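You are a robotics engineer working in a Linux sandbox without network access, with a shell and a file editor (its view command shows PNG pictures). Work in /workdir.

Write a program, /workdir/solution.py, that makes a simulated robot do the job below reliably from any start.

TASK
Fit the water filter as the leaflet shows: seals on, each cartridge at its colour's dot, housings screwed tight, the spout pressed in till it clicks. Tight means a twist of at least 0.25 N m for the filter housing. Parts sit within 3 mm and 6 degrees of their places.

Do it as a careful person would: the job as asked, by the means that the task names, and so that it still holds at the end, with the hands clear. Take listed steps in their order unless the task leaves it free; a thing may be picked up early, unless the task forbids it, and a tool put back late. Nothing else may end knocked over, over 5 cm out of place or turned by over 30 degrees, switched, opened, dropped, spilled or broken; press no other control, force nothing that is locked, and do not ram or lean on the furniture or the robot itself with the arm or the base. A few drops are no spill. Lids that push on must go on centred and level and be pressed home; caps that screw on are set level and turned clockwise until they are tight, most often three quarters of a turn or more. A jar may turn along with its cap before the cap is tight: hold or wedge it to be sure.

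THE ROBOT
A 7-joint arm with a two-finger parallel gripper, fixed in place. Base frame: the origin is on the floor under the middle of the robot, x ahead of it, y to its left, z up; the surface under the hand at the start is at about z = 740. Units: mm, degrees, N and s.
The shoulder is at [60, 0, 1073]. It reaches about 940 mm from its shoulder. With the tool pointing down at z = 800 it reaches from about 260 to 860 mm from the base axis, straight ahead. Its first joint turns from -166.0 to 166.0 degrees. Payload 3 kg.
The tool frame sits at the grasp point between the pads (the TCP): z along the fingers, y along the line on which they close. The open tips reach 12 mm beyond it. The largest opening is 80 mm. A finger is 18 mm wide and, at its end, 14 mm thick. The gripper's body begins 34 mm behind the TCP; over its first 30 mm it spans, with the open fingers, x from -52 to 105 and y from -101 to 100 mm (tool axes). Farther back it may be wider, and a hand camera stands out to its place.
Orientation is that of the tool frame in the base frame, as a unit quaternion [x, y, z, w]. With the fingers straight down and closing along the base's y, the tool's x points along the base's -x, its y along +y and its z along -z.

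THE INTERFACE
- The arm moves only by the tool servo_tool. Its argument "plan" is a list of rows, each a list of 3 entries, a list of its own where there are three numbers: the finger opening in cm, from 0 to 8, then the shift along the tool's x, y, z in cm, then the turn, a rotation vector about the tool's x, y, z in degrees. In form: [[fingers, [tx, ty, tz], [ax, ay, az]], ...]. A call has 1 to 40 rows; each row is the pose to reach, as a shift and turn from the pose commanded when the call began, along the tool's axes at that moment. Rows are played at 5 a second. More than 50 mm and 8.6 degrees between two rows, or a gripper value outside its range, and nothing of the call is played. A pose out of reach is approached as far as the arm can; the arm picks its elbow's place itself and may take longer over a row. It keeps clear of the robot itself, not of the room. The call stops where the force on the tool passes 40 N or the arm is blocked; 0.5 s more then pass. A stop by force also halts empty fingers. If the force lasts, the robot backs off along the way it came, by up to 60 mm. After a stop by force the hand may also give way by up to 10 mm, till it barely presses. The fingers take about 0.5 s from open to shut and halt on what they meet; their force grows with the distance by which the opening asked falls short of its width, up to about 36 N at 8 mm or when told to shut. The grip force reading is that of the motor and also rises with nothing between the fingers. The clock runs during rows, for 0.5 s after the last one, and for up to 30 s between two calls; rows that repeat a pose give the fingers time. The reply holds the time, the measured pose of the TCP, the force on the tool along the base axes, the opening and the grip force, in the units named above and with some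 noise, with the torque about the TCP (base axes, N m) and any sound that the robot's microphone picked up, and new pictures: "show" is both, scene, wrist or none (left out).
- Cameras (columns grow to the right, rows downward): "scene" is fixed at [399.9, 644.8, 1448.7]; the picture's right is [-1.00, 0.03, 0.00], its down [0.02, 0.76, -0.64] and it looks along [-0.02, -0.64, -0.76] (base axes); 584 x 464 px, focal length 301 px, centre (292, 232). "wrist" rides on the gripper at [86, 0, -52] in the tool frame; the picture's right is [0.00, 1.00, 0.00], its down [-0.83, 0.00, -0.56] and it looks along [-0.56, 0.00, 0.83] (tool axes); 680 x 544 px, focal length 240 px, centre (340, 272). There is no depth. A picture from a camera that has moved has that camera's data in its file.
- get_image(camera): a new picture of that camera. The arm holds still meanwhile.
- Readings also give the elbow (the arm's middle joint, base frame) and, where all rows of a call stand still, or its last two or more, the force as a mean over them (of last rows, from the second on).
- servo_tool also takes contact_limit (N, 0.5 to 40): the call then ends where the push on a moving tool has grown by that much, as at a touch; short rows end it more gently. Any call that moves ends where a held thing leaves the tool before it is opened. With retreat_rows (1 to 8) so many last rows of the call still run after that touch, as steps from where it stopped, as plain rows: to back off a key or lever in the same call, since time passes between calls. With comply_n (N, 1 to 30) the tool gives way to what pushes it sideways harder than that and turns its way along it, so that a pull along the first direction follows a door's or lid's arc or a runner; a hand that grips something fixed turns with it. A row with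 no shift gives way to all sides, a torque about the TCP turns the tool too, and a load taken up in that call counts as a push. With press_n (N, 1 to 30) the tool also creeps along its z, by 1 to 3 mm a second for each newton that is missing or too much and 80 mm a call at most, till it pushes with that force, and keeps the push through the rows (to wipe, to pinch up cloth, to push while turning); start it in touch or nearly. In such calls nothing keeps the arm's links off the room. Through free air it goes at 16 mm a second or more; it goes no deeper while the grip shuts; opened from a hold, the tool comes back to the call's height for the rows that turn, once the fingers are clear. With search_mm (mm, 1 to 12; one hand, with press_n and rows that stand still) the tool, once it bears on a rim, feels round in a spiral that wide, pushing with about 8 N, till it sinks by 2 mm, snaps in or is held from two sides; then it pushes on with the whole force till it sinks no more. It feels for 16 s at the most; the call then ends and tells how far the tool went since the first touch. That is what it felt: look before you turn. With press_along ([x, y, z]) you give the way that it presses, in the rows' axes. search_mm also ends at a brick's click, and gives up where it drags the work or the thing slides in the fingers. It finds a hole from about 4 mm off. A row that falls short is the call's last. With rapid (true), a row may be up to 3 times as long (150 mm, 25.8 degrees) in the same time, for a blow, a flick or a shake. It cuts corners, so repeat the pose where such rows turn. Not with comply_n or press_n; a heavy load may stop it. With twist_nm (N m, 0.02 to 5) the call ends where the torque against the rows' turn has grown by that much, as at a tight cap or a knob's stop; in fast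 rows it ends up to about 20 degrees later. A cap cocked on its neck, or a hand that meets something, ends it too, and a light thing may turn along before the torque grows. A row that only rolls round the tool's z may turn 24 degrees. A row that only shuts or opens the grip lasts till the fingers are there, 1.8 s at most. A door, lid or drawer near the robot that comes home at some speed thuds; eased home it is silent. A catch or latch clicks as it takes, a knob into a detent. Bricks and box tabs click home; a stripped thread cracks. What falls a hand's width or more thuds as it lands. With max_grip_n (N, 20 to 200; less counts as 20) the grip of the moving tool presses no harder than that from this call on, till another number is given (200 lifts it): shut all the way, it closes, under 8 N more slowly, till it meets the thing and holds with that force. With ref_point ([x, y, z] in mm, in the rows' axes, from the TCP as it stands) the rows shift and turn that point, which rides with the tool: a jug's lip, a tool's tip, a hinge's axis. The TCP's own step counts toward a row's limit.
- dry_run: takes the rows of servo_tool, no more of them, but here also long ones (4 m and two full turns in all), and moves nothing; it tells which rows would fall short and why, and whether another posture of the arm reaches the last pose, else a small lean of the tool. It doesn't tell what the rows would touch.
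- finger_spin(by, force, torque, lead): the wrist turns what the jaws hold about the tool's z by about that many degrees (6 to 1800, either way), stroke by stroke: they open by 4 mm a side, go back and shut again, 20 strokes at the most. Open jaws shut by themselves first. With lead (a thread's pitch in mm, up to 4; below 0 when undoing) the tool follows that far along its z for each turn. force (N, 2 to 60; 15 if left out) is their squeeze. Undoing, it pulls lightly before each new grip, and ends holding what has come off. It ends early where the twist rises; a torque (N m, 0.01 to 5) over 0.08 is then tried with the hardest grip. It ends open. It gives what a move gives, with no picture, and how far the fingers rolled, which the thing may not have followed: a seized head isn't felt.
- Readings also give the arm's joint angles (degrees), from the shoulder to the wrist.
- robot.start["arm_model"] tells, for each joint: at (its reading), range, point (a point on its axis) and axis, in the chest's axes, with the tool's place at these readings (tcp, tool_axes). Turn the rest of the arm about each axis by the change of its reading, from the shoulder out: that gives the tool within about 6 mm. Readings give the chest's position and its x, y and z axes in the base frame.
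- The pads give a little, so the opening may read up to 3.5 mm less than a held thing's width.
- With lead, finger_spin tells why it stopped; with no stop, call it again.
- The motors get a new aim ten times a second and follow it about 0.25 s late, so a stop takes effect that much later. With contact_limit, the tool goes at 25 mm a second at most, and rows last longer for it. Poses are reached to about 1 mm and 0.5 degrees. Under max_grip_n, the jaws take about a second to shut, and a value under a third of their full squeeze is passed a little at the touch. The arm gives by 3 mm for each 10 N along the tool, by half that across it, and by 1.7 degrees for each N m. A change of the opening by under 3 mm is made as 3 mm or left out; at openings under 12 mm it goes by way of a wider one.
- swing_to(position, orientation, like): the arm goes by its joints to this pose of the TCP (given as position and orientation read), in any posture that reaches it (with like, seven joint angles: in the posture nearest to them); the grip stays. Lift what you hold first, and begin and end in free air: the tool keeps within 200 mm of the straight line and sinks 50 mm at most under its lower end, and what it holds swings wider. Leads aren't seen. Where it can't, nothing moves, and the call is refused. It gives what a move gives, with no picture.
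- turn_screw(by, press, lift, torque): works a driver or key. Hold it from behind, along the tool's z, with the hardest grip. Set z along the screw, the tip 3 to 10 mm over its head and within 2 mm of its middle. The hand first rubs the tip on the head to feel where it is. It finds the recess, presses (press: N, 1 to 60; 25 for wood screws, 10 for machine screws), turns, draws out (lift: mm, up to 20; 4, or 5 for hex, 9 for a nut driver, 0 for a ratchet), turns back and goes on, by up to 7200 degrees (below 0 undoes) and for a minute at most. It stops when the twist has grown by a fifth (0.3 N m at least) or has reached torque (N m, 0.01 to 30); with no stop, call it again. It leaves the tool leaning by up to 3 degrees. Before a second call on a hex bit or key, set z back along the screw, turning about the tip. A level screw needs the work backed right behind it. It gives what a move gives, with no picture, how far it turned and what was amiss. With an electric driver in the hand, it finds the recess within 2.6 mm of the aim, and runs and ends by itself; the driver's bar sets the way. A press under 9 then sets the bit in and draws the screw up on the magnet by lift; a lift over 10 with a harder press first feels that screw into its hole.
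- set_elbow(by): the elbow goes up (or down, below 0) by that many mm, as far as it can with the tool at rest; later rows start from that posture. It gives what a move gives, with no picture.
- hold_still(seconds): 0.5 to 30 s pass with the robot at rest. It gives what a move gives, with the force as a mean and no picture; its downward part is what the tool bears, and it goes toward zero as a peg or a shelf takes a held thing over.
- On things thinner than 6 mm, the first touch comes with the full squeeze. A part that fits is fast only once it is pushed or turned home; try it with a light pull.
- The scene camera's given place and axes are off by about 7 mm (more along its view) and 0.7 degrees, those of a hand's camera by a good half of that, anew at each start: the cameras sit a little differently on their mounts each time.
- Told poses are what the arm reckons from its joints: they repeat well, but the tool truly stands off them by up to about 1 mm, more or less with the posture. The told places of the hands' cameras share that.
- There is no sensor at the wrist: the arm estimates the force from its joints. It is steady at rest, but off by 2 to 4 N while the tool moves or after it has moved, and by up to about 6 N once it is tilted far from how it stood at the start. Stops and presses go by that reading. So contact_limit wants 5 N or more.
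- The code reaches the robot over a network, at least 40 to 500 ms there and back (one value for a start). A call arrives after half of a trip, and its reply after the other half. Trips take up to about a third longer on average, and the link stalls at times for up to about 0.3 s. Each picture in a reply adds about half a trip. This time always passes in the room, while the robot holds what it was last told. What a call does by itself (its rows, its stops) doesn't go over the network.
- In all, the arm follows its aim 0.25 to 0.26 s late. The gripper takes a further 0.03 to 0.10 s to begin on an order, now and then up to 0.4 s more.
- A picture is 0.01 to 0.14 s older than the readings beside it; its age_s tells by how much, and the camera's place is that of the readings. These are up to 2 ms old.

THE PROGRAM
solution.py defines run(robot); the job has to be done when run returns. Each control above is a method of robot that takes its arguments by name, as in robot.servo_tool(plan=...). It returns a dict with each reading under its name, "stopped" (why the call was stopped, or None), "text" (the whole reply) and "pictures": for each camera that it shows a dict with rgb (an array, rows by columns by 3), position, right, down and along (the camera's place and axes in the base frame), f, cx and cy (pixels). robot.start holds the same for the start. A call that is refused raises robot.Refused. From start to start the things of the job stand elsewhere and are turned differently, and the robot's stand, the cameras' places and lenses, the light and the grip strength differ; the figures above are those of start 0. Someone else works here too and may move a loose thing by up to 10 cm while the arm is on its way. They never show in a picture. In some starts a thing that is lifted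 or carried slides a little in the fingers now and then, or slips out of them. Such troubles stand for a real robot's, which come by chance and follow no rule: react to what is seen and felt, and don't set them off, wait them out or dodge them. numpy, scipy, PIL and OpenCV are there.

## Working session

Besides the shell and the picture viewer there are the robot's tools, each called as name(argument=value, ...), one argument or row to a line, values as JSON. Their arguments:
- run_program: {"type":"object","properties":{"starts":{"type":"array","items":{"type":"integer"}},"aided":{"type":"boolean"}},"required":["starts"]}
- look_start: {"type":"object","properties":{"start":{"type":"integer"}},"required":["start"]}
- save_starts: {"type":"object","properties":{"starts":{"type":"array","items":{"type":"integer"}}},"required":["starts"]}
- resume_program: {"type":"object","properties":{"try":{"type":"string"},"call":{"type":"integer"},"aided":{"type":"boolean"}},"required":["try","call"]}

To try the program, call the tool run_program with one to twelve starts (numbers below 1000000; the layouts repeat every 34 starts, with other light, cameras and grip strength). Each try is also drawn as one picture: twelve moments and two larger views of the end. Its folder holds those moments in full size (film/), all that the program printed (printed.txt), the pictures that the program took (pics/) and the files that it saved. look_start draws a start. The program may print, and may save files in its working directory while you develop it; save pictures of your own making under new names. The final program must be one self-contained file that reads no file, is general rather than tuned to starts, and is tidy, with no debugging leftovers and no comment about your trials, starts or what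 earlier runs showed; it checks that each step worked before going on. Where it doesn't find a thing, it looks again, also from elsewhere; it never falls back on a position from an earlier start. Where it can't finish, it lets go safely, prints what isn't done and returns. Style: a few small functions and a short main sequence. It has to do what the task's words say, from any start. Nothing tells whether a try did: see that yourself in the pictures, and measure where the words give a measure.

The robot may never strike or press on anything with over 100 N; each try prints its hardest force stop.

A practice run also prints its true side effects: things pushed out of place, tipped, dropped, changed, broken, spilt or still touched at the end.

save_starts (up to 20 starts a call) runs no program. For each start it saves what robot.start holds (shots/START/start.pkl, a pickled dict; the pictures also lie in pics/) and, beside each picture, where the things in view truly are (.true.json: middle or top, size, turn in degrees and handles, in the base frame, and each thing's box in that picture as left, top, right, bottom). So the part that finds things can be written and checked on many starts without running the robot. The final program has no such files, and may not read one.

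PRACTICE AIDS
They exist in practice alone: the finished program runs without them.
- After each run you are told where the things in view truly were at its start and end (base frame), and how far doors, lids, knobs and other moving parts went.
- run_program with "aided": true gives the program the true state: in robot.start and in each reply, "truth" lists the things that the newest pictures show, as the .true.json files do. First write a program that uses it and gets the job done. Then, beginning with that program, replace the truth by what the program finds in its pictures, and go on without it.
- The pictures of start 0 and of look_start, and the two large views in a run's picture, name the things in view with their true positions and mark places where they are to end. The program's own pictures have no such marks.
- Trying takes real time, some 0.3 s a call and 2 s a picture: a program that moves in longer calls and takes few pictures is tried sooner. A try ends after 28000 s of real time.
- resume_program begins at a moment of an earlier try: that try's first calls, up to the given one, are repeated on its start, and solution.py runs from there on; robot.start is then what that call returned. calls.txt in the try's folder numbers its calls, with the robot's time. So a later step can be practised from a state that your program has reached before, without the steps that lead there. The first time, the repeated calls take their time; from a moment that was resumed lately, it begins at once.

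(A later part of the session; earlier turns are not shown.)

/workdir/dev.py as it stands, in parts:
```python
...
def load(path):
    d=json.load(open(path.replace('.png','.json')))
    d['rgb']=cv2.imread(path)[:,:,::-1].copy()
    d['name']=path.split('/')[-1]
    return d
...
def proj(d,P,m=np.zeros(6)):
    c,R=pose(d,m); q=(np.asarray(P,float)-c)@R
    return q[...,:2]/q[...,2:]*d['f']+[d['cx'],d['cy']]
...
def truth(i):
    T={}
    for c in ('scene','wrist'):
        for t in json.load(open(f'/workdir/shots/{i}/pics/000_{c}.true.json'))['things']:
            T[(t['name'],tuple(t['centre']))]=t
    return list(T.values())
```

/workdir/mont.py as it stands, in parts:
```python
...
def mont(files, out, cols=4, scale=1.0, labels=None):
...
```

View /workdir/v/a.png

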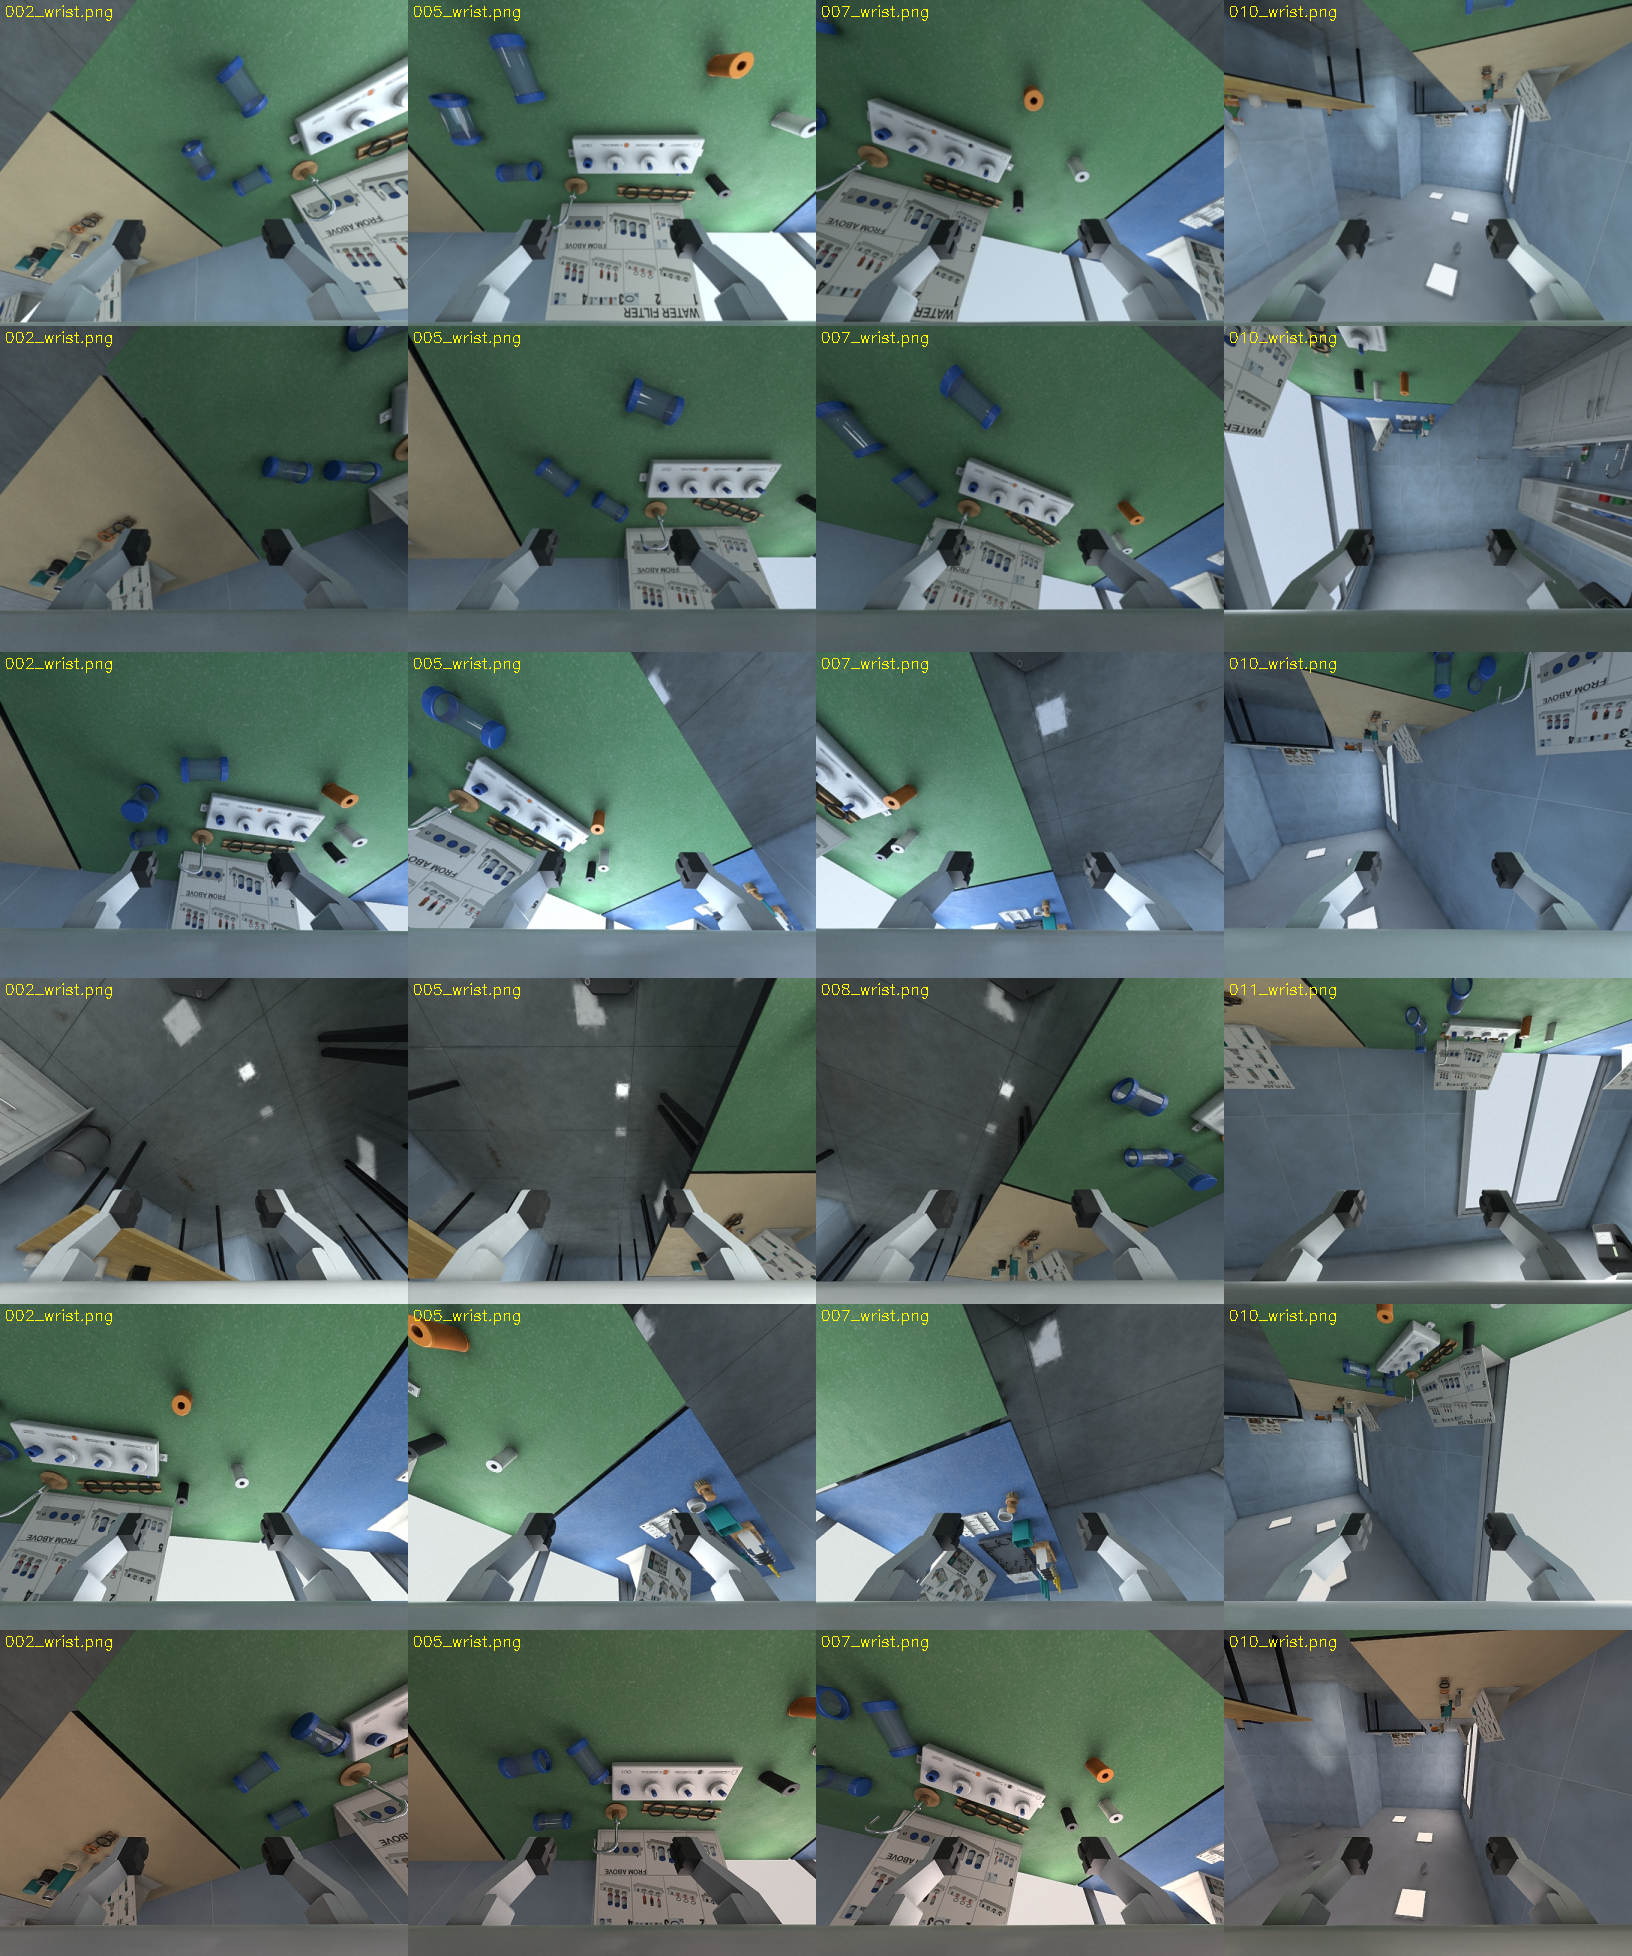

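```bash
cd /workdir && ls && cat dev.py && cat lib0.py && cat mont.py && ls runs
```

```text
ba.py
dev.py
geo1.py
geo2.py
geo3.py
lib0.py
mont.py
pics
runs
shots
solution.py
start0
v
x_head.npy
import json, glob, cv2, numpy as np
from scipy.spatial.transform import Rotation as Rot
from scipy.optimize import least_squares
def load(path):
    d=json.load(open(path.replace('.png','.json')))
    d['rgb']=cv2.imread(path)[:,:,::-1].copy()
    d['name']=path.split('/')[-1]
    return d
def pose(d,m=np.zeros(6)):
    R=Rot.from_matrix(np.column_stack([d['right'],d['down'],d['along']])).as_matrix()
    return np.array(d['position'])+R@m[:3], R@Rot.from_rotvec(m[3:6],degrees=True).as_matrix()
def proj(d,P,m=np.zeros(6)):
    c,R=pose(d,m); q=(np.asarray(P,float)-c)@R
    return q[...,:2]/q[...,2:]*d['f']+[d['cx'],d['cy']]
def ray(d,uv,m=np.zeros(6)):
    c,R=pose(d,m); uv=np.asarray(uv,float)
    q=np.concatenate([(uv-[d['cx'],d['cy']])/d['f'],np.ones(uv.shape[:-1]+(1,))],-1)@R.T
    return c,q/np.linalg.norm(q,axis=-1,keepdims=True)
def hit(d,uv,z,m=np.zeros(6)):
    c,q=ray(d,uv,m); return c+q*((z-c[2])/q[...,2:])
def tri(obs,m=np.zeros(6)):
    A=np.zeros((3,3));b=np.zeros(3)
    for d,uv in obs:
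        c,q=ray(d,uv,m); M=np.eye(3)-np.outer(q,q); A+=M; b+=M@c
    return np.linalg.solve(A,b)
def crop(d,box,s=4,gain=1.0,grid=10):
    x0,y0,x1,y1=box
    im=d['rgb'][y0:y1,x0:x1,::-1] if isinstance(d,dict) else d[y0:y1,x0:x1]
    im=cv2.resize(cv2.convertScaleAbs(im,alpha=gain),None,fx=s,fy=s,interpolation=cv2.INTER_CUBIC)
    return im
def gridcrop(d,box,s=5,gain=1.2,step=20):
    x0,y0,x1,y1=box
    im=crop(d,box,s,gain)
    for x in range((x0//step+1)*step,x1,step):
        X=int((x-x0+.5)*s); cv2.line(im,(X,0),(X,12),(0,255,255),1); cv2.putText(im,str(x),(X-12,26),0,.45,(0,255,255),1)
    for y in range((y0//step+1)*step,y1,step):
        Y=int((y-y0+.5)*s); cv2.line(im,(0,Y),(12,Y),(0,255,255),1); cv2.putText(im,str(y),(14,Y+4),0,.45,(0,255,255),1)
    return im

from scipy.ndimage import map_coordinates, gaussian_filter1d
ANG=np.linspace(0,2*np.pi,48,endpoint=False)
def lathe(prof,o=(0,0,0),R=np.eye(3)):
    P=np.concatenate([np.column_stack([r*np.cos(ANG),r*np.sin(ANG),np.full(len(ANG),z)]) for r,z in prof])
    return P@R.T+o
def hull_samples(uv,step=3):
    h=cv2.convexHull(uv.astype(np.float32),returnPoints=False).ravel()
    i,j=h,np.roll(h,-1); e=uv[j]-uv[i]; l=np.linalg.norm(e,axis=1)+1e-9
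    cum=np.r_[0,np.cumsum(l)]; n=int(np.clip(cum[-1]/step,12,120)); s=(np.arange(n)+.5)*cum[-1]/n
    k=np.searchsorted(cum,s)-1; t=(s-cum[k])/l[k]
    nr=np.column_stack([e[k,1],-e[k,0]])/l[k,None]
    p=uv[i[k]]*(1-t[:,None])+uv[j[k]]*t[:,None]
    nr*=np.sign(np.sum(nr*(p-uv[h].mean(0)),1))[:,None]
    return i[k],j[k],t,p,nr
def chan(c,kind):
    r,g,b=c[...,0],c[...,1],c[...,2]; s=r+g+b+30
    return {'blue':(b-(r+g)/2)/s*3,'orange':(r-(b+g)/2)/s*3,'dark':-np.log(s)*.5,'light':np.log(s)*.5,'ng':((r+b)/2-g)/s*4}[kind]
def edges(v,p,nr,kind,reach):
    if 'f32' not in v: v['f32']=v['rgb'].astype(np.float32)
    s=np.arange(-reach-3,reach+3.01,.5)
    q=(p[:,None]+nr[:,None]*s[None,:,None]-.5).astype(np.float32)
    c=cv2.remap(v['f32'],q[...,0],q[...,1],cv2.INTER_LINEAR,borderMode=cv2.BORDER_REPLICATE)
    g=np.linalg.norm(gaussian_filter1d(c,1.2,axis=1,order=1),axis=2)
    k=chan(gaussian_filter1d(c,1.2,axis=1),kind)
    d=np.zeros_like(k); d[:,4:-4]=k[:,:-8]-k[:,8:]
    pk=np.zeros_like(g,bool); pk[:,6:-6]=((g>=np.roll(g,1,1))&(g>np.roll(g,-1,1)))[:,6:-6]
    sc=pk*np.clip(d,0,None)*np.sqrt(g)
    b=sc.argmax(1); r=np.arange(len(p)); b1=np.clip(b,1,len(s)-2)
    off=(g[r,b1-1]-g[r,b1+1])/(2*(g[r,b1-1]-2*g[r,b1]+g[r,b1+1])-1e-9)
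    ok=(sc[r,b]>0)&(d[r,b]>.08)&(p[:,0]>8)&(p[:,0]<672)&(p[:,1]>8)&(p[:,1]<490)&~((p[:,1]>345)&(abs(p[:,0]-340)>75))
    return p+nr*(s[b]+.5*np.clip(off,-1,1))[:,None],ok
def fit(V,model,x0,mount,reaches=(6,3,2,1.5),prior=None,draw=None,shift=False):
    x=np.array(x0,float)
    for reach in reaches:
        obs=[]
        parts=model(x)
        for vi,v in enumerate(V):
            m=mount(x,vi); c,R=pose(v,m)
            for k,(P,kind) in enumerate(parts):
                if ((P-c)@R[:,2]).min()<20: continue
                uv=proj(v,P,m)
                if uv[:,0].max()<0 or uv[:,0].min()>680 or uv[:,1].max()<0 or uv[:,1].min()>500: continue
                i,j,t,p,nr=hull_samples(uv)
                e,ok=edges(v,p,nr,kind,reach)
                if ok.sum()>3: obs.append((vi,k,i[ok],j[ok],t[ok,None],e[ok],nr[ok]))
        def res(x):
            parts=model(x); out=[]
            cams=[pose(v,mount(x,vi)) for vi,v in enumerate(V)]
            for vi,k,i,j,t,e,nr in obs:
                P=parts[k][0]; c,R=cams[vi]; q=(np.stack([P[i],P[j]])-c)@R; uv=q[...,:2]/q[...,2:]*V[vi]['f']+[340,272]
                out.append(np.sum((uv[0]*(1-t)+uv[1]*t-e)*nr,1))
            if prior is not None: out.append(prior(x))
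            return np.concatenate(out)
        r=least_squares(res,x,loss='cauchy',f_scale=max(.4,reach/5),max_nfev=12,diff_step=None); x=r.x
        print(reach,len(r.fun),np.median(abs(r.fun)).round(3))
    return x
def overlay(v,parts,m,box=(0,0,680,544),s=2,gain=1.3):
    im=crop(v,box,s,gain)
    for P,kind in parts:
        uv=(proj(v,P,m)-box[:2])*s-.5
        h=cv2.convexHull(uv.astype(np.float32))
        cv2.polylines(im,[np.round(h*16).astype(np.int32)],True,(0,0,255),1,cv2.LINE_AA,4)
    return im
def truth(i):
    T={}
    for c in ('scene','wrist'):
        for t in json.load(open(f'/workdir/shots/{i}/pics/000_{c}.true.json'))['things']:
            T[(t['name'],tuple(t['centre']))]=t
    return list(T.values())
import numpy as np, pickle
from scipy.spatial.transform import Rotation as Rot
np.set_printoptions(precision=2,suppress=True,linewidth=160)
def frame(z, x):
    z=np.array(z,float); z/=np.linalg.norm(z)
    x=np.array(x,float); x=x-z*(x@z); x/=np.linalg.norm(x)
    return np.column_stack([x,np.cross(z,x),z])
def down(yaw,tilt=0):
    return Rot.from_euler('z',yaw,degrees=True).as_matrix()@Rot.from_euler('y',-tilt,degrees=True).as_matrix()@frame([0,0,-1],[-1,0,0])
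class Arm:
    def __init__(s, robot, grip=8.0):
        s.r=robot; s.grip=grip; s.note(robot.start)
    def note(s,r,tag=''):
        s.last=r; s.p=np.array(r['position'],float); s.R=Rot.from_quat(r['orientation']).as_matrix()
        extra=[l for l in r['text'].split('\n') if l.split(':')[0] not in ('t','position','orientation','force','moment','width','grip_force','joint angles','elbow','chest position','chest axes','joints allow a turn about the tool\'s z of') and not l.startswith('truth')]
        print(tag,r["t"],s.p,"F",r["force"],"M",r["moment"],"w",r["width"],r["grip_force"],[e[:200] for e in extra] or "")
        return r
    def move(s,p=None,R=None,grip=None,step=40,hold=1,**kw):
        R=s.R if R is None else R
        p=s.p if p is None else np.array(p,float)
        if grip is not None: s.grip=grip
        d=s.R.T@(p-s.p); w=Rot.from_matrix(s.R.T@R).as_rotvec(degrees=True)
        n=int(max(1,np.ceil(np.linalg.norm(d)/step),np.ceil(np.linalg.norm(w)/8)))
        plan=[[s.grip,list(d*k/n/10),list(w*k/n)] for k in range(1,n+1)]
        plan+=[plan[-1]]*hold
        return s.note(s.r.servo_tool(plan=plan,**kw),'->%s'%p)
    def go(s,p,R=None,**kw):
        R=s.R if R is None else R
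        s.move(p,R); return s.move(p,R,**kw)
    def jaws(s,g,**kw):
        s.grip=g
        return s.note(s.r.servo_tool(plan=[[g,[0,0,0],[0,0,0]]]*3,**kw),'jaws %s'%g)
    def truth(s,name):
        for t in s.last.get('truth',[]):
            if name in t['name']: print('   T',t['name'],t['centre'],t['size'],t['yaw'],t['tilt'])
    def path(s,p,yaw,tilt,y0,t0,**kw):
        n=int(max(1,np.ceil(np.linalg.norm(np.subtract(p,s.p))/40),np.ceil(np.hypot(yaw-y0,tilt-t0)/7.5)))
        plan=[[s.grip,list(s.R.T@(np.array(p)-s.p)*k/n/10),list(Rot.from_matrix(s.R.T@down(y0+(yaw-y0)*k/n,t0+(tilt-t0)*k/n)).as_rotvec(degrees=True))] for k in range(1,n+1)]
        s.note(s.r.servo_tool(plan=plan,**kw),'=>%s'%np.array(p)); print(s.last['joint angles'])
import sys, cv2, numpy as np
def mont(files, out, cols=4, scale=1.0, labels=None):
    ims=[cv2.imread(f) if isinstance(f,str) else f for f in files]
    ims=[cv2.resize(i,None,fx=scale,fy=scale,interpolation=cv2.INTER_AREA if scale<1 else cv2.INTER_CUBIC) for i in ims]
    h=max(i.shape[0] for i in ims); w=max(i.shape[1] for i in ims)
    rows=(len(ims)+cols-1)//cols
    M=np.zeros((rows*h,cols*w,3),np.uint8)
    for k,i in enumerate(ims):
        i=i.copy()
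        t=labels[k] if labels else (files[k].split('/')[-1] if isinstance(files[k],str) else str(k))
        cv2.putText(i,str(t),(4,16),0,0.5,(0,255,255),1)
        M[k//cols*h:k//cols*h+i.shape[0],k%cols*w:k%cols*w+i.shape[1]]=i
    cv2.imwrite(out,M)
if __name__=='__main__':
    mont(sys.argv[4:],sys.argv[1],int(sys.argv[2]),float(sys.argv[3]))
002_start1
004_start0
005_start0
006_start0
007_start0
008_start0
009_start0
010_start0
011_start0
012_start0
013_start0
014_start1
014_start13
014_start2
014_start30
014_start4
014_start8
```

View /workdir/start0/pics/000_scene.png

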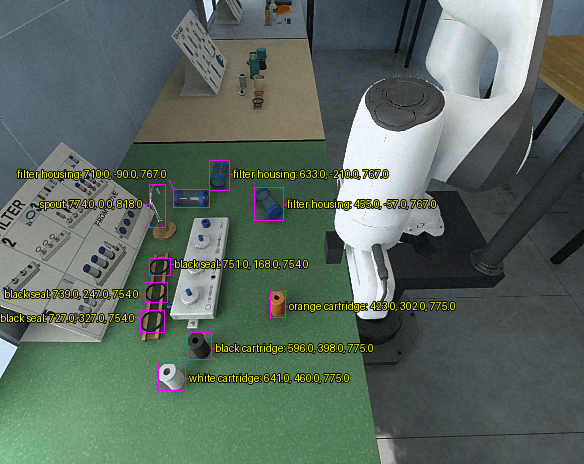

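View /workdir/start0/pics/000_wrist.png

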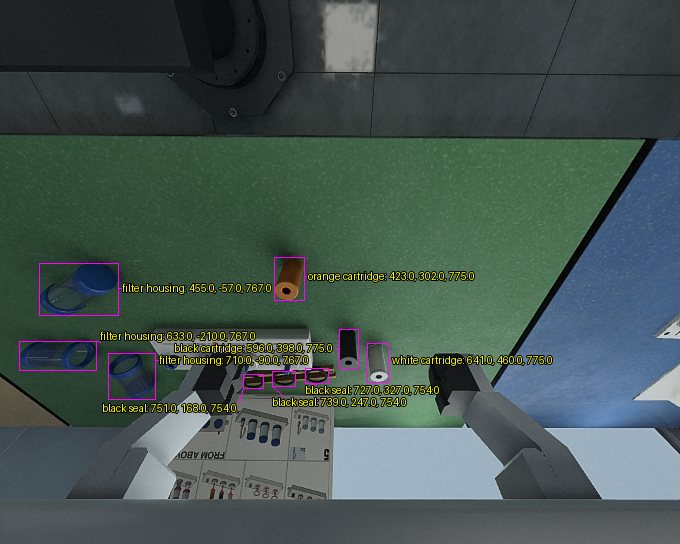

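```bash
cd /workdir && cat solution.py | tail -30; cat geo3.py | head -60; ls runs/014_start1 runs/014_start1/pics; python -c "
from dev import *
for t in truth(0): print(t)
import pickle
s=pickle.load(open('shots/0/start.pkl','rb'))
print(s.keys()); print(s['arm_model']); print({k:v for k,v in s['pictures']['wrist'].items() if k!='rgb'})
"
```

```text
        n=int(max(1,np.ceil(np.linalg.norm(d)/step),np.ceil(np.linalg.norm(w)/8)))
        plan=[[s.grip,list(d*k/n/10),list(w*k/n)] for k in range(1,n+1)]
        plan+=[plan[-1]]*hold
        return s.note(s.r.servo_tool(plan=plan,**kw),'->%s'%p)
    def go(s,p,R=None,**kw):
        R=s.R if R is None else R
        s.move(p,R); return s.move(p,R,**kw)
    def jaws(s,g,**kw):
        s.grip=g
        return s.note(s.r.servo_tool(plan=[[g,[0,0,0],[0,0,0]]]*3,**kw),'jaws %s'%g)
    def truth(s,name):
        for t in s.last.get('truth',[]):
            if name in t['name']: print('   T',t['name'],t['centre'],t['size'],t['yaw'],t['tilt'])
    def path(s,p,yaw,tilt,y0,t0,**kw):
        n=int(max(1,np.ceil(np.linalg.norm(np.subtract(p,s.p))/40),np.ceil(np.hypot(yaw-y0,tilt-t0)/7.5)))
        plan=[[s.grip,list(s.R.T@(np.array(p)-s.p)*k/n/10),list(Rot.from_matrix(s.R.T@down(y0+(yaw-y0)*k/n,t0+(tilt-t0)*k/n)).as_rotvec(degrees=True))] for k in range(1,n+1)]
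        s.note(s.r.servo_tool(plan=plan,**kw),'=>%s'%np.array(p)); print(s.last['joint angles'])
def run(robot):
    a=Arm(robot,8); LOG=[robot.start]
    for az in (-35,0,25):
        R=down(az); p=np.array([60+460*np.cos(np.radians(az)),460*np.sin(np.radians(az)),1040])
        a.note(robot.swing_to(position=list(p),orientation=list(Rot.from_matrix(R).as_quat()),like=[az,0,0,130,0,50,0])); print(a.last['joint angles'])
        LOG.append(a.move(p,R,show='wrist'))
    c=np.array(robot.start['pictures']['scene']['position']); d=c-[500,0,1150]
    R=frame([d[0]*.3,d[1],d[2]-200],[0,0,1]) if abs(d[1])>0 else R
    try:
        a.note(robot.swing_to(position=[520,0,1120],orientation=list(Rot.from_matrix(frame([d[0]*.7,d[1],-200],[0,0,-1])).as_quat())))
        robot.get_image(camera='wrist')
    except robot.Refused as e: print(e)
    pickle.dump([{k:v for k,v in r.items() if k!='pictures'} for r in LOG],open('log.pkl','wb'))
from dev import *
from mont import mont
np.set_printoptions(precision=2,suppress=True,linewidth=150)
L=lambda n:load(f'runs/005_start0/pics/{n:03d}_wrist.png')
m=np.array([0.55,-3.9,0.9,-0.19,0.22,-0.19])
m=m+np.r_[-2.4*np.array([0,-.5615,.8275]),0,0,0]
def spout(o,yaw,Rb=30,h=108,drop=22,zc=(22,50)):
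    d=np.array([np.cos(np.radians(yaw)),np.sin(np.radians(yaw)),0]); z=np.array([0,0,1.])
    P=[o+z*k for k in np.arange(0,h,4)]+[o+z*h+d*Rb-d*Rb*np.cos(t)+z*Rb*np.sin(t) for t in np.linspace(0,np.pi,20)]+[o+d*2*Rb+z*(h-k) for k in np.linspace(0,drop,5)]
    return np.array(P)
ims=[]
for v,box in ((load('runs/004_start0/pics/009_wrist.png'),(20,20,300,230)),(L(43),(250,200,450,400)),(L(26),(50,270,250,450)),(L(46),(200,150,400,350))):
    s=3; im=crop(v,box,s,1.5)
    o=np.array([773.3,29,746.])
    for u in proj(v,spout(o,-89),m): cv2.circle(im,tuple(np.round((u-box[:2])*s).astype(int)),2,(0,0,255),-1)
    for prof in ([(9,768)],[(9,798)],[(35,746)],[(14,768)]):
        uv=(proj(v,lathe(prof,o*[1,1,0]),m)-box[:2])*s
        cv2.polylines(im,[uv.astype(np.int32)],True,(0,255,255),1)
    ims.append(im)
mont(ims,'v/a.png',2)
runs/014_start1:
calls.txt
film
film.png
log.pkl
pics
printed.txt
solution.py

runs/014_start1/pics:
000_scene.json
000_scene.png
000_wrist.json
000_wrist.png
002_wrist.json
002_wrist.png
005_wrist.json
005_wrist.png
007_wrist.json
007_wrist.png
010_wrist.json
010_wrist.png
{'name': 'black seal', 'centre': [727.0, 327.0, 754.0], 'size': [54.0, 54.0, 4.0], 'yaw': -81.0, 'tilt': 0, 'foot_top_z': [752.0, 756.0], 'box': [305, 368, 328, 383]}
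{'name': 'white cartridge', 'centre': [641.0, 460.0, 775.0], 'size': [35.0, 35.0, 70.0], 'yaw': 84.0, 'tilt': 0, 'foot_top_z': [740.0, 810.0], 'box': [367, 343, 388, 382]}
{'name': 'black seal', 'centre': [739.0, 247.0, 754.0], 'size': [54.0, 54.0, 4.0], 'yaw': -81.0, 'tilt': 0, 'foot_top_z': [752.0, 756.0], 'box': [272, 371, 295, 386]}
{'name': 'black cartridge', 'centre': [596.0, 398.0, 775.0], 'size': [35.0, 35.0, 70.0], 'yaw': 103.0, 'tilt': 0, 'foot_top_z': [740.0, 810.0], 'box': [339, 329, 358, 368]}
{'name': 'black seal', 'centre': [751.0, 168.0, 754.0], 'size': [54.0, 54.0, 4.0], 'yaw': -81.0, 'tilt': 0, 'foot_top_z': [752.0, 756.0], 'box': [243, 374, 263, 388]}
{'name': 'orange cartridge', 'centre': [423.0, 302.0, 775.0], 'size': [35.0, 35.0, 70.0], 'yaw': -91.0, 'tilt': 0, 'foot_top_z': [740.0, 810.0], 'box': [274, 257, 304, 300]}
{'name': 'filter housing', 'centre': [455.0, -57.0, 767.0], 'size': [56.0, 56.0, 100.0], 'yaw': 119.0, 'tilt': 91, 'foot_top_z': [738.0, 796.0], 'box': [39, 263, 118, 315]}
{'name': 'filter housing', 'centre': [633.0, -210.0, 767.0], 'size': [56.0, 56.0, 100.0], 'yaw': -90.0, 'tilt': 91, 'foot_top_z': [738.0, 796.0], 'box': [19, 341, 96, 370]}
{'name': 'filter housing', 'centre': [710.0, -90.0, 767.0], 'size': [56.0, 56.0, 100.0], 'yaw': -6.0, 'tilt': 91, 'foot_top_z': [738.0, 796.0], 'box': [108, 353, 155, 399]}
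{'name': 'spout', 'centre': [774.0, 0.0, 818.0], 'size': [18.0, 74.0, 141.0], 'yaw': 1.0, 'tilt': 1, 'foot_top_z': [746.0, 889.0]}
dict_keys(['stopped', 'text', 't', 'position', 'orientation', 'force', 'moment', 'width', 'grip_force', 'joint angles', 'elbow', 'chest position', 'chest axes', 'pictures', 'arm_model'])
{'at': [58.09, -15.58, 0.77, 141.27, 0.26, 54.38, 58.64], 'range': [[-164.0, 164.0], [-99.0, 99.0], [-164.0, 164.0], [6.0, 174.0], [-164.0, 164.0], [-33.0, 179.0], [-209.0, 119.0]], 'point': [[60.0, 0.0, 0.0], [60.0, 0.0, 0.0], [15.1, -72.1, 304.4], [56.2, -4.0, 326.5], [243.0, 303.7, 169.5], [243.0, 303.7, 169.5], [288.7, 378.8, 62.4]], 'axis': [[0.0, 0.0, 1.0], [-0.8489, 0.5286, 0.0], [-0.142, -0.228, 0.9632], [-0.8557, 0.5175, -0.0036], [0.4221, 0.6939, -0.5834], [-0.8543, 0.5197, 0.0], [-0.0006, -0.001, -1.0]], 'slides': [False, False, False, False, False, False, False], 'tcp': [288.6, 378.7, -37.6], 'tool_axes': [[-1.0, -0.0007, 0.0006], [-0.0007, 1.0, -0.001], [-0.0006, -0.001, -1.0]]}
{'position': array([ 202.7,  378.7, 1086.8]), 'right': array([-0.0016,  1.    , -0.0013]), 'down': array([0.8275, 0.0021, 0.5615]), 'along': array([ 5.615e-01, -2.000e-04, -8.275e-01]), 'f': 239.8, 'cx': 340.0, 'cy': 272.0, 'age_s': 0.089}
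```

```bash
cd /workdir && cat > cs.py <<'E'
from dev import *
np.set_printoptions(precision=2,suppress=True,linewidth=170)
rows=[]
for i in range(34):
    v=load(f'shots/{i}/pics/000_wrist.png'); im=v['rgb'].astype(float)
    r,g,b=im.transpose(2,0,1); m=(g>1.15*r)&(g>1.15*b)&(g>20)
    ref=np.median(im[m],0); out=f'{i:2d} {m.mean():.2f} {ref} '
    for t in json.load(open(f'shots/{i}/pics/000_wrist.true.json'))['things']:
        if 'cartridge' in t['name']:
            c=np.array(t['centre']); cam=np.array(v['position']); 
            u=proj(v,c).round().astype(int)
            if 0<u[0]<680 and 0<u[1]<340: out+=f"{t['name'][0]}{(im[u[1]-1:u[1]+2,u[0]-1:u[0]+2].mean((0,1))/ref[1])} "
    print(out)
E
python cs.py; python mont.py v/a.png 3 0.75 runs/014_start{1,2,4,8,13,30}/pics/005_wrist.png
```

```text
 0 0.36 [59. 88. 64.] o[0.72 0.42 0.15] 
 1 0.57 [ 78. 120.  92.] w[0.83 0.98 0.91] o[0.79 0.47 0.2 ] 
 2 0.25 [63. 98. 80.] 
 3 0.37 [ 73. 103.  76.] w[1.08 1.14 1.02] b[0.22 0.25 0.25] o[0.94 0.53 0.2 ] 
 4 0.42 [ 67. 100.  75.] o[0.77 0.46 0.18] 
 5 0.53 [ 98. 143. 108.] w[1.   1.11 1.02] b[0.23 0.24 0.23] o[1.18 0.82 0.46] 
 6 0.42 [ 84. 129.  98.] w[0.9  1.04 0.98] b[0.19 0.23 0.22] o[0.98 0.68 0.38] 
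 7 0.52 [ 82. 117.  88.] w[0.89 1.   0.91] b[0.23 0.26 0.26] o[0.85 0.47 0.2 ] 
 8 0.45 [ 78. 102.  73.] w[1.06 1.03 0.89] b[0.22 0.23 0.21] o[0.85 0.44 0.15] 
 9 0.47 [ 82. 117.  86.] w[0.85 0.94 0.88] b[0.24 0.27 0.26] o[0.88 0.5  0.19] 
10 0.54 [ 65. 100.  79.] w[1.01 1.16 1.09] b[0.22 0.26 0.29] o[0.81 0.51 0.21] 
11 0.39 [ 76. 114.  86.] o[0.73 0.45 0.18] 
12 0.58 [ 68. 103.  76.] w[0.98 1.12 1.03] b[0.21 0.24 0.24] o[1.16 0.76 0.36] 
13 0.44 [ 65. 100.  76.] w[1.01 1.16 1.1 ] b[0.18 0.23 0.23] o[0.85 0.51 0.21] 
14 0.40 [138. 191. 143.] w[1.03 1.1  0.97] o[0.94 0.55 0.25] 
15 0.51 [ 70. 105.  81.] w[0.87 0.84 0.79] b[0.21 0.25 0.25] o[1.95 1.36 0.8 ] 
16 0.60 [ 87. 125.  92.] o[0.74 0.43 0.18] 
17 0.41 [ 90. 131. 100.] o[0.72 0.44 0.19] 
18 0.43 [69. 97. 69.] w[0.94 1.03 0.89] b[0.25 0.26 0.25] o[1.06 0.57 0.22] 
19 0.28 [ 74. 118.  93.] w[0.94 1.14 1.07] b[0.23 0.29 0.3 ] o[0.82 0.51 0.24] 
20 0.57 [ 69. 100.  73.] w[0.88 0.95 0.86] b[0.2  0.2  0.21] o[1.72 1.08 0.56] 
21 0.42 [ 79. 116.  89.] o[0.77 0.46 0.2 ] 
22 0.47 [64. 97. 74.] w[1.   1.14 1.07] b[0.18 0.21 0.21] o[1.28 0.85 0.47] 
23 0.55 [ 81. 116.  86.] w[1.19 1.22 1.11] b[0.24 0.26 0.26] o[0.85 0.49 0.19] 
24 0.58 [ 89. 126.  93.] w[1.32 1.34 1.34] b[0.2  0.21 0.19] o[0.78 0.46 0.15] 
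25 0.49 [ 79. 124.  95.] w[0.73 0.92 0.85] b[0.22 0.27 0.28] o[0.8  0.5  0.21] 
26 0.44 [ 73. 112.  85.] b[0.18 0.23 0.23] o[0.89 0.54 0.23] 
27 0.41 [ 87. 126.  97.] w[0.86 0.99 0.93] o[0.77 0.45 0.19] 
28 0.56 [ 83. 118.  87.] w[0.97 1.06 0.97] b[0.22 0.25 0.23] o[0.87 0.49 0.21] 
29 0.45 [65. 94. 70.] w[1.01 1.13 0.99] b[0.21 0.24 0.24] 
30 0.29 [ 76. 112.  81.] o[1.36 0.9  0.48] 
31 0.42 [67. 97. 70.] 
32 0.51 [ 82. 118.  90.] w[0.92 1.02 0.91] b[0.22 0.25 0.25] o[0.82 0.47 0.18] 
33 0.54 [ 84. 126. 100.] w[0.72 0.84 0.85] b[0.16 0.19 0.2 ] o[0.8  0.47 0.22] 
```

View /workdir/v/a.png

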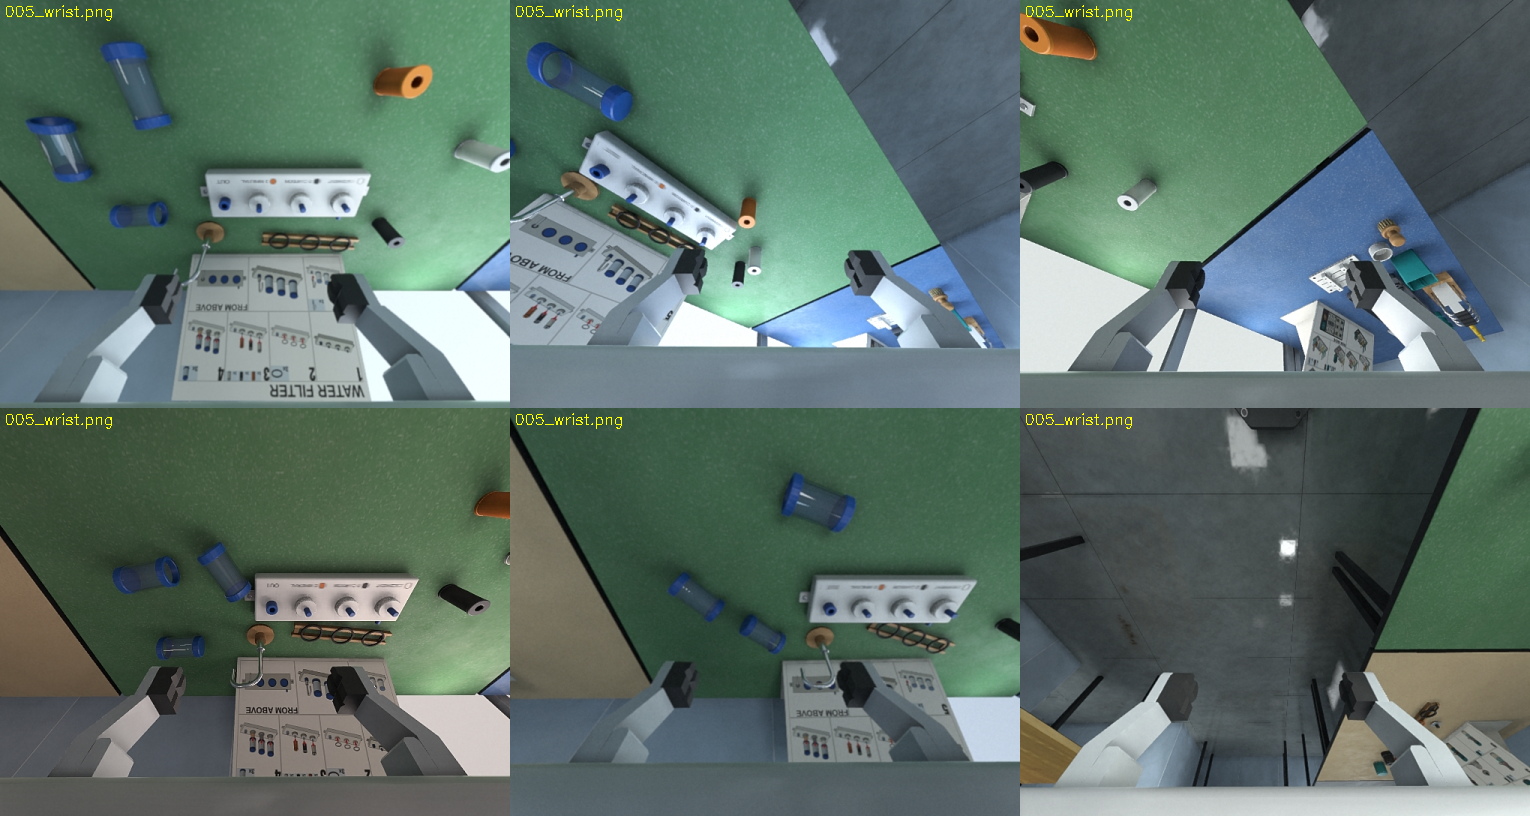

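```bash
cd /workdir && cat > cs2.py <<'E'
from dev import *
from mont import mont
def ramp(x,a,b): return np.clip((x-a)/(b-a),0,1)
def tints(rgb):
    rgb=rgb.astype(np.float32)
    r,g,b=rgb.transpose(2,0,1); m=(g>1.15*r)&(g>1.15*b)&(g>20)
    rgb=cv2.GaussianBlur(rgb,(0,0),.6)/np.median(rgb[m],0)*np.float32([.68,1,.75])
    r,g,b=rgb.transpose(2,0,1); level=(r+g+b)/3+.03
    green=ramp((g-np.maximum(r,b))/level,.1,.22)
    blue=ramp((b-g)/level,.1,.5); orange=ramp((r-g)/level,.05,.3)
    grey=(1-blue)*(1-orange)*(1-green)
    return dict(green=green,blue=blue,orange=orange,black=ramp(level,.55,.35)*grey,white=ramp(level,.45,.65)*grey)
ims=[]
for f in ['runs/014_start1/pics/005_wrist.png','runs/014_start13/pics/007_wrist.png','runs/014_start8/pics/007_wrist.png','runs/014_start4/pics/002_wrist.png']:
    v=load(f); t=tints(v['rgb'])
    C=dict(green=(0,120,0),blue=(255,0,0),orange=(0,140,255),black=(255,0,255),white=(255,255,255))
    ims+=[sum(t[k][...,None]*C[k] for k in t).clip(0,255).astype(np.uint8)]
mont(ims,'v/a.png',2)
E
python cs2.py
```

```text
(no output)
```

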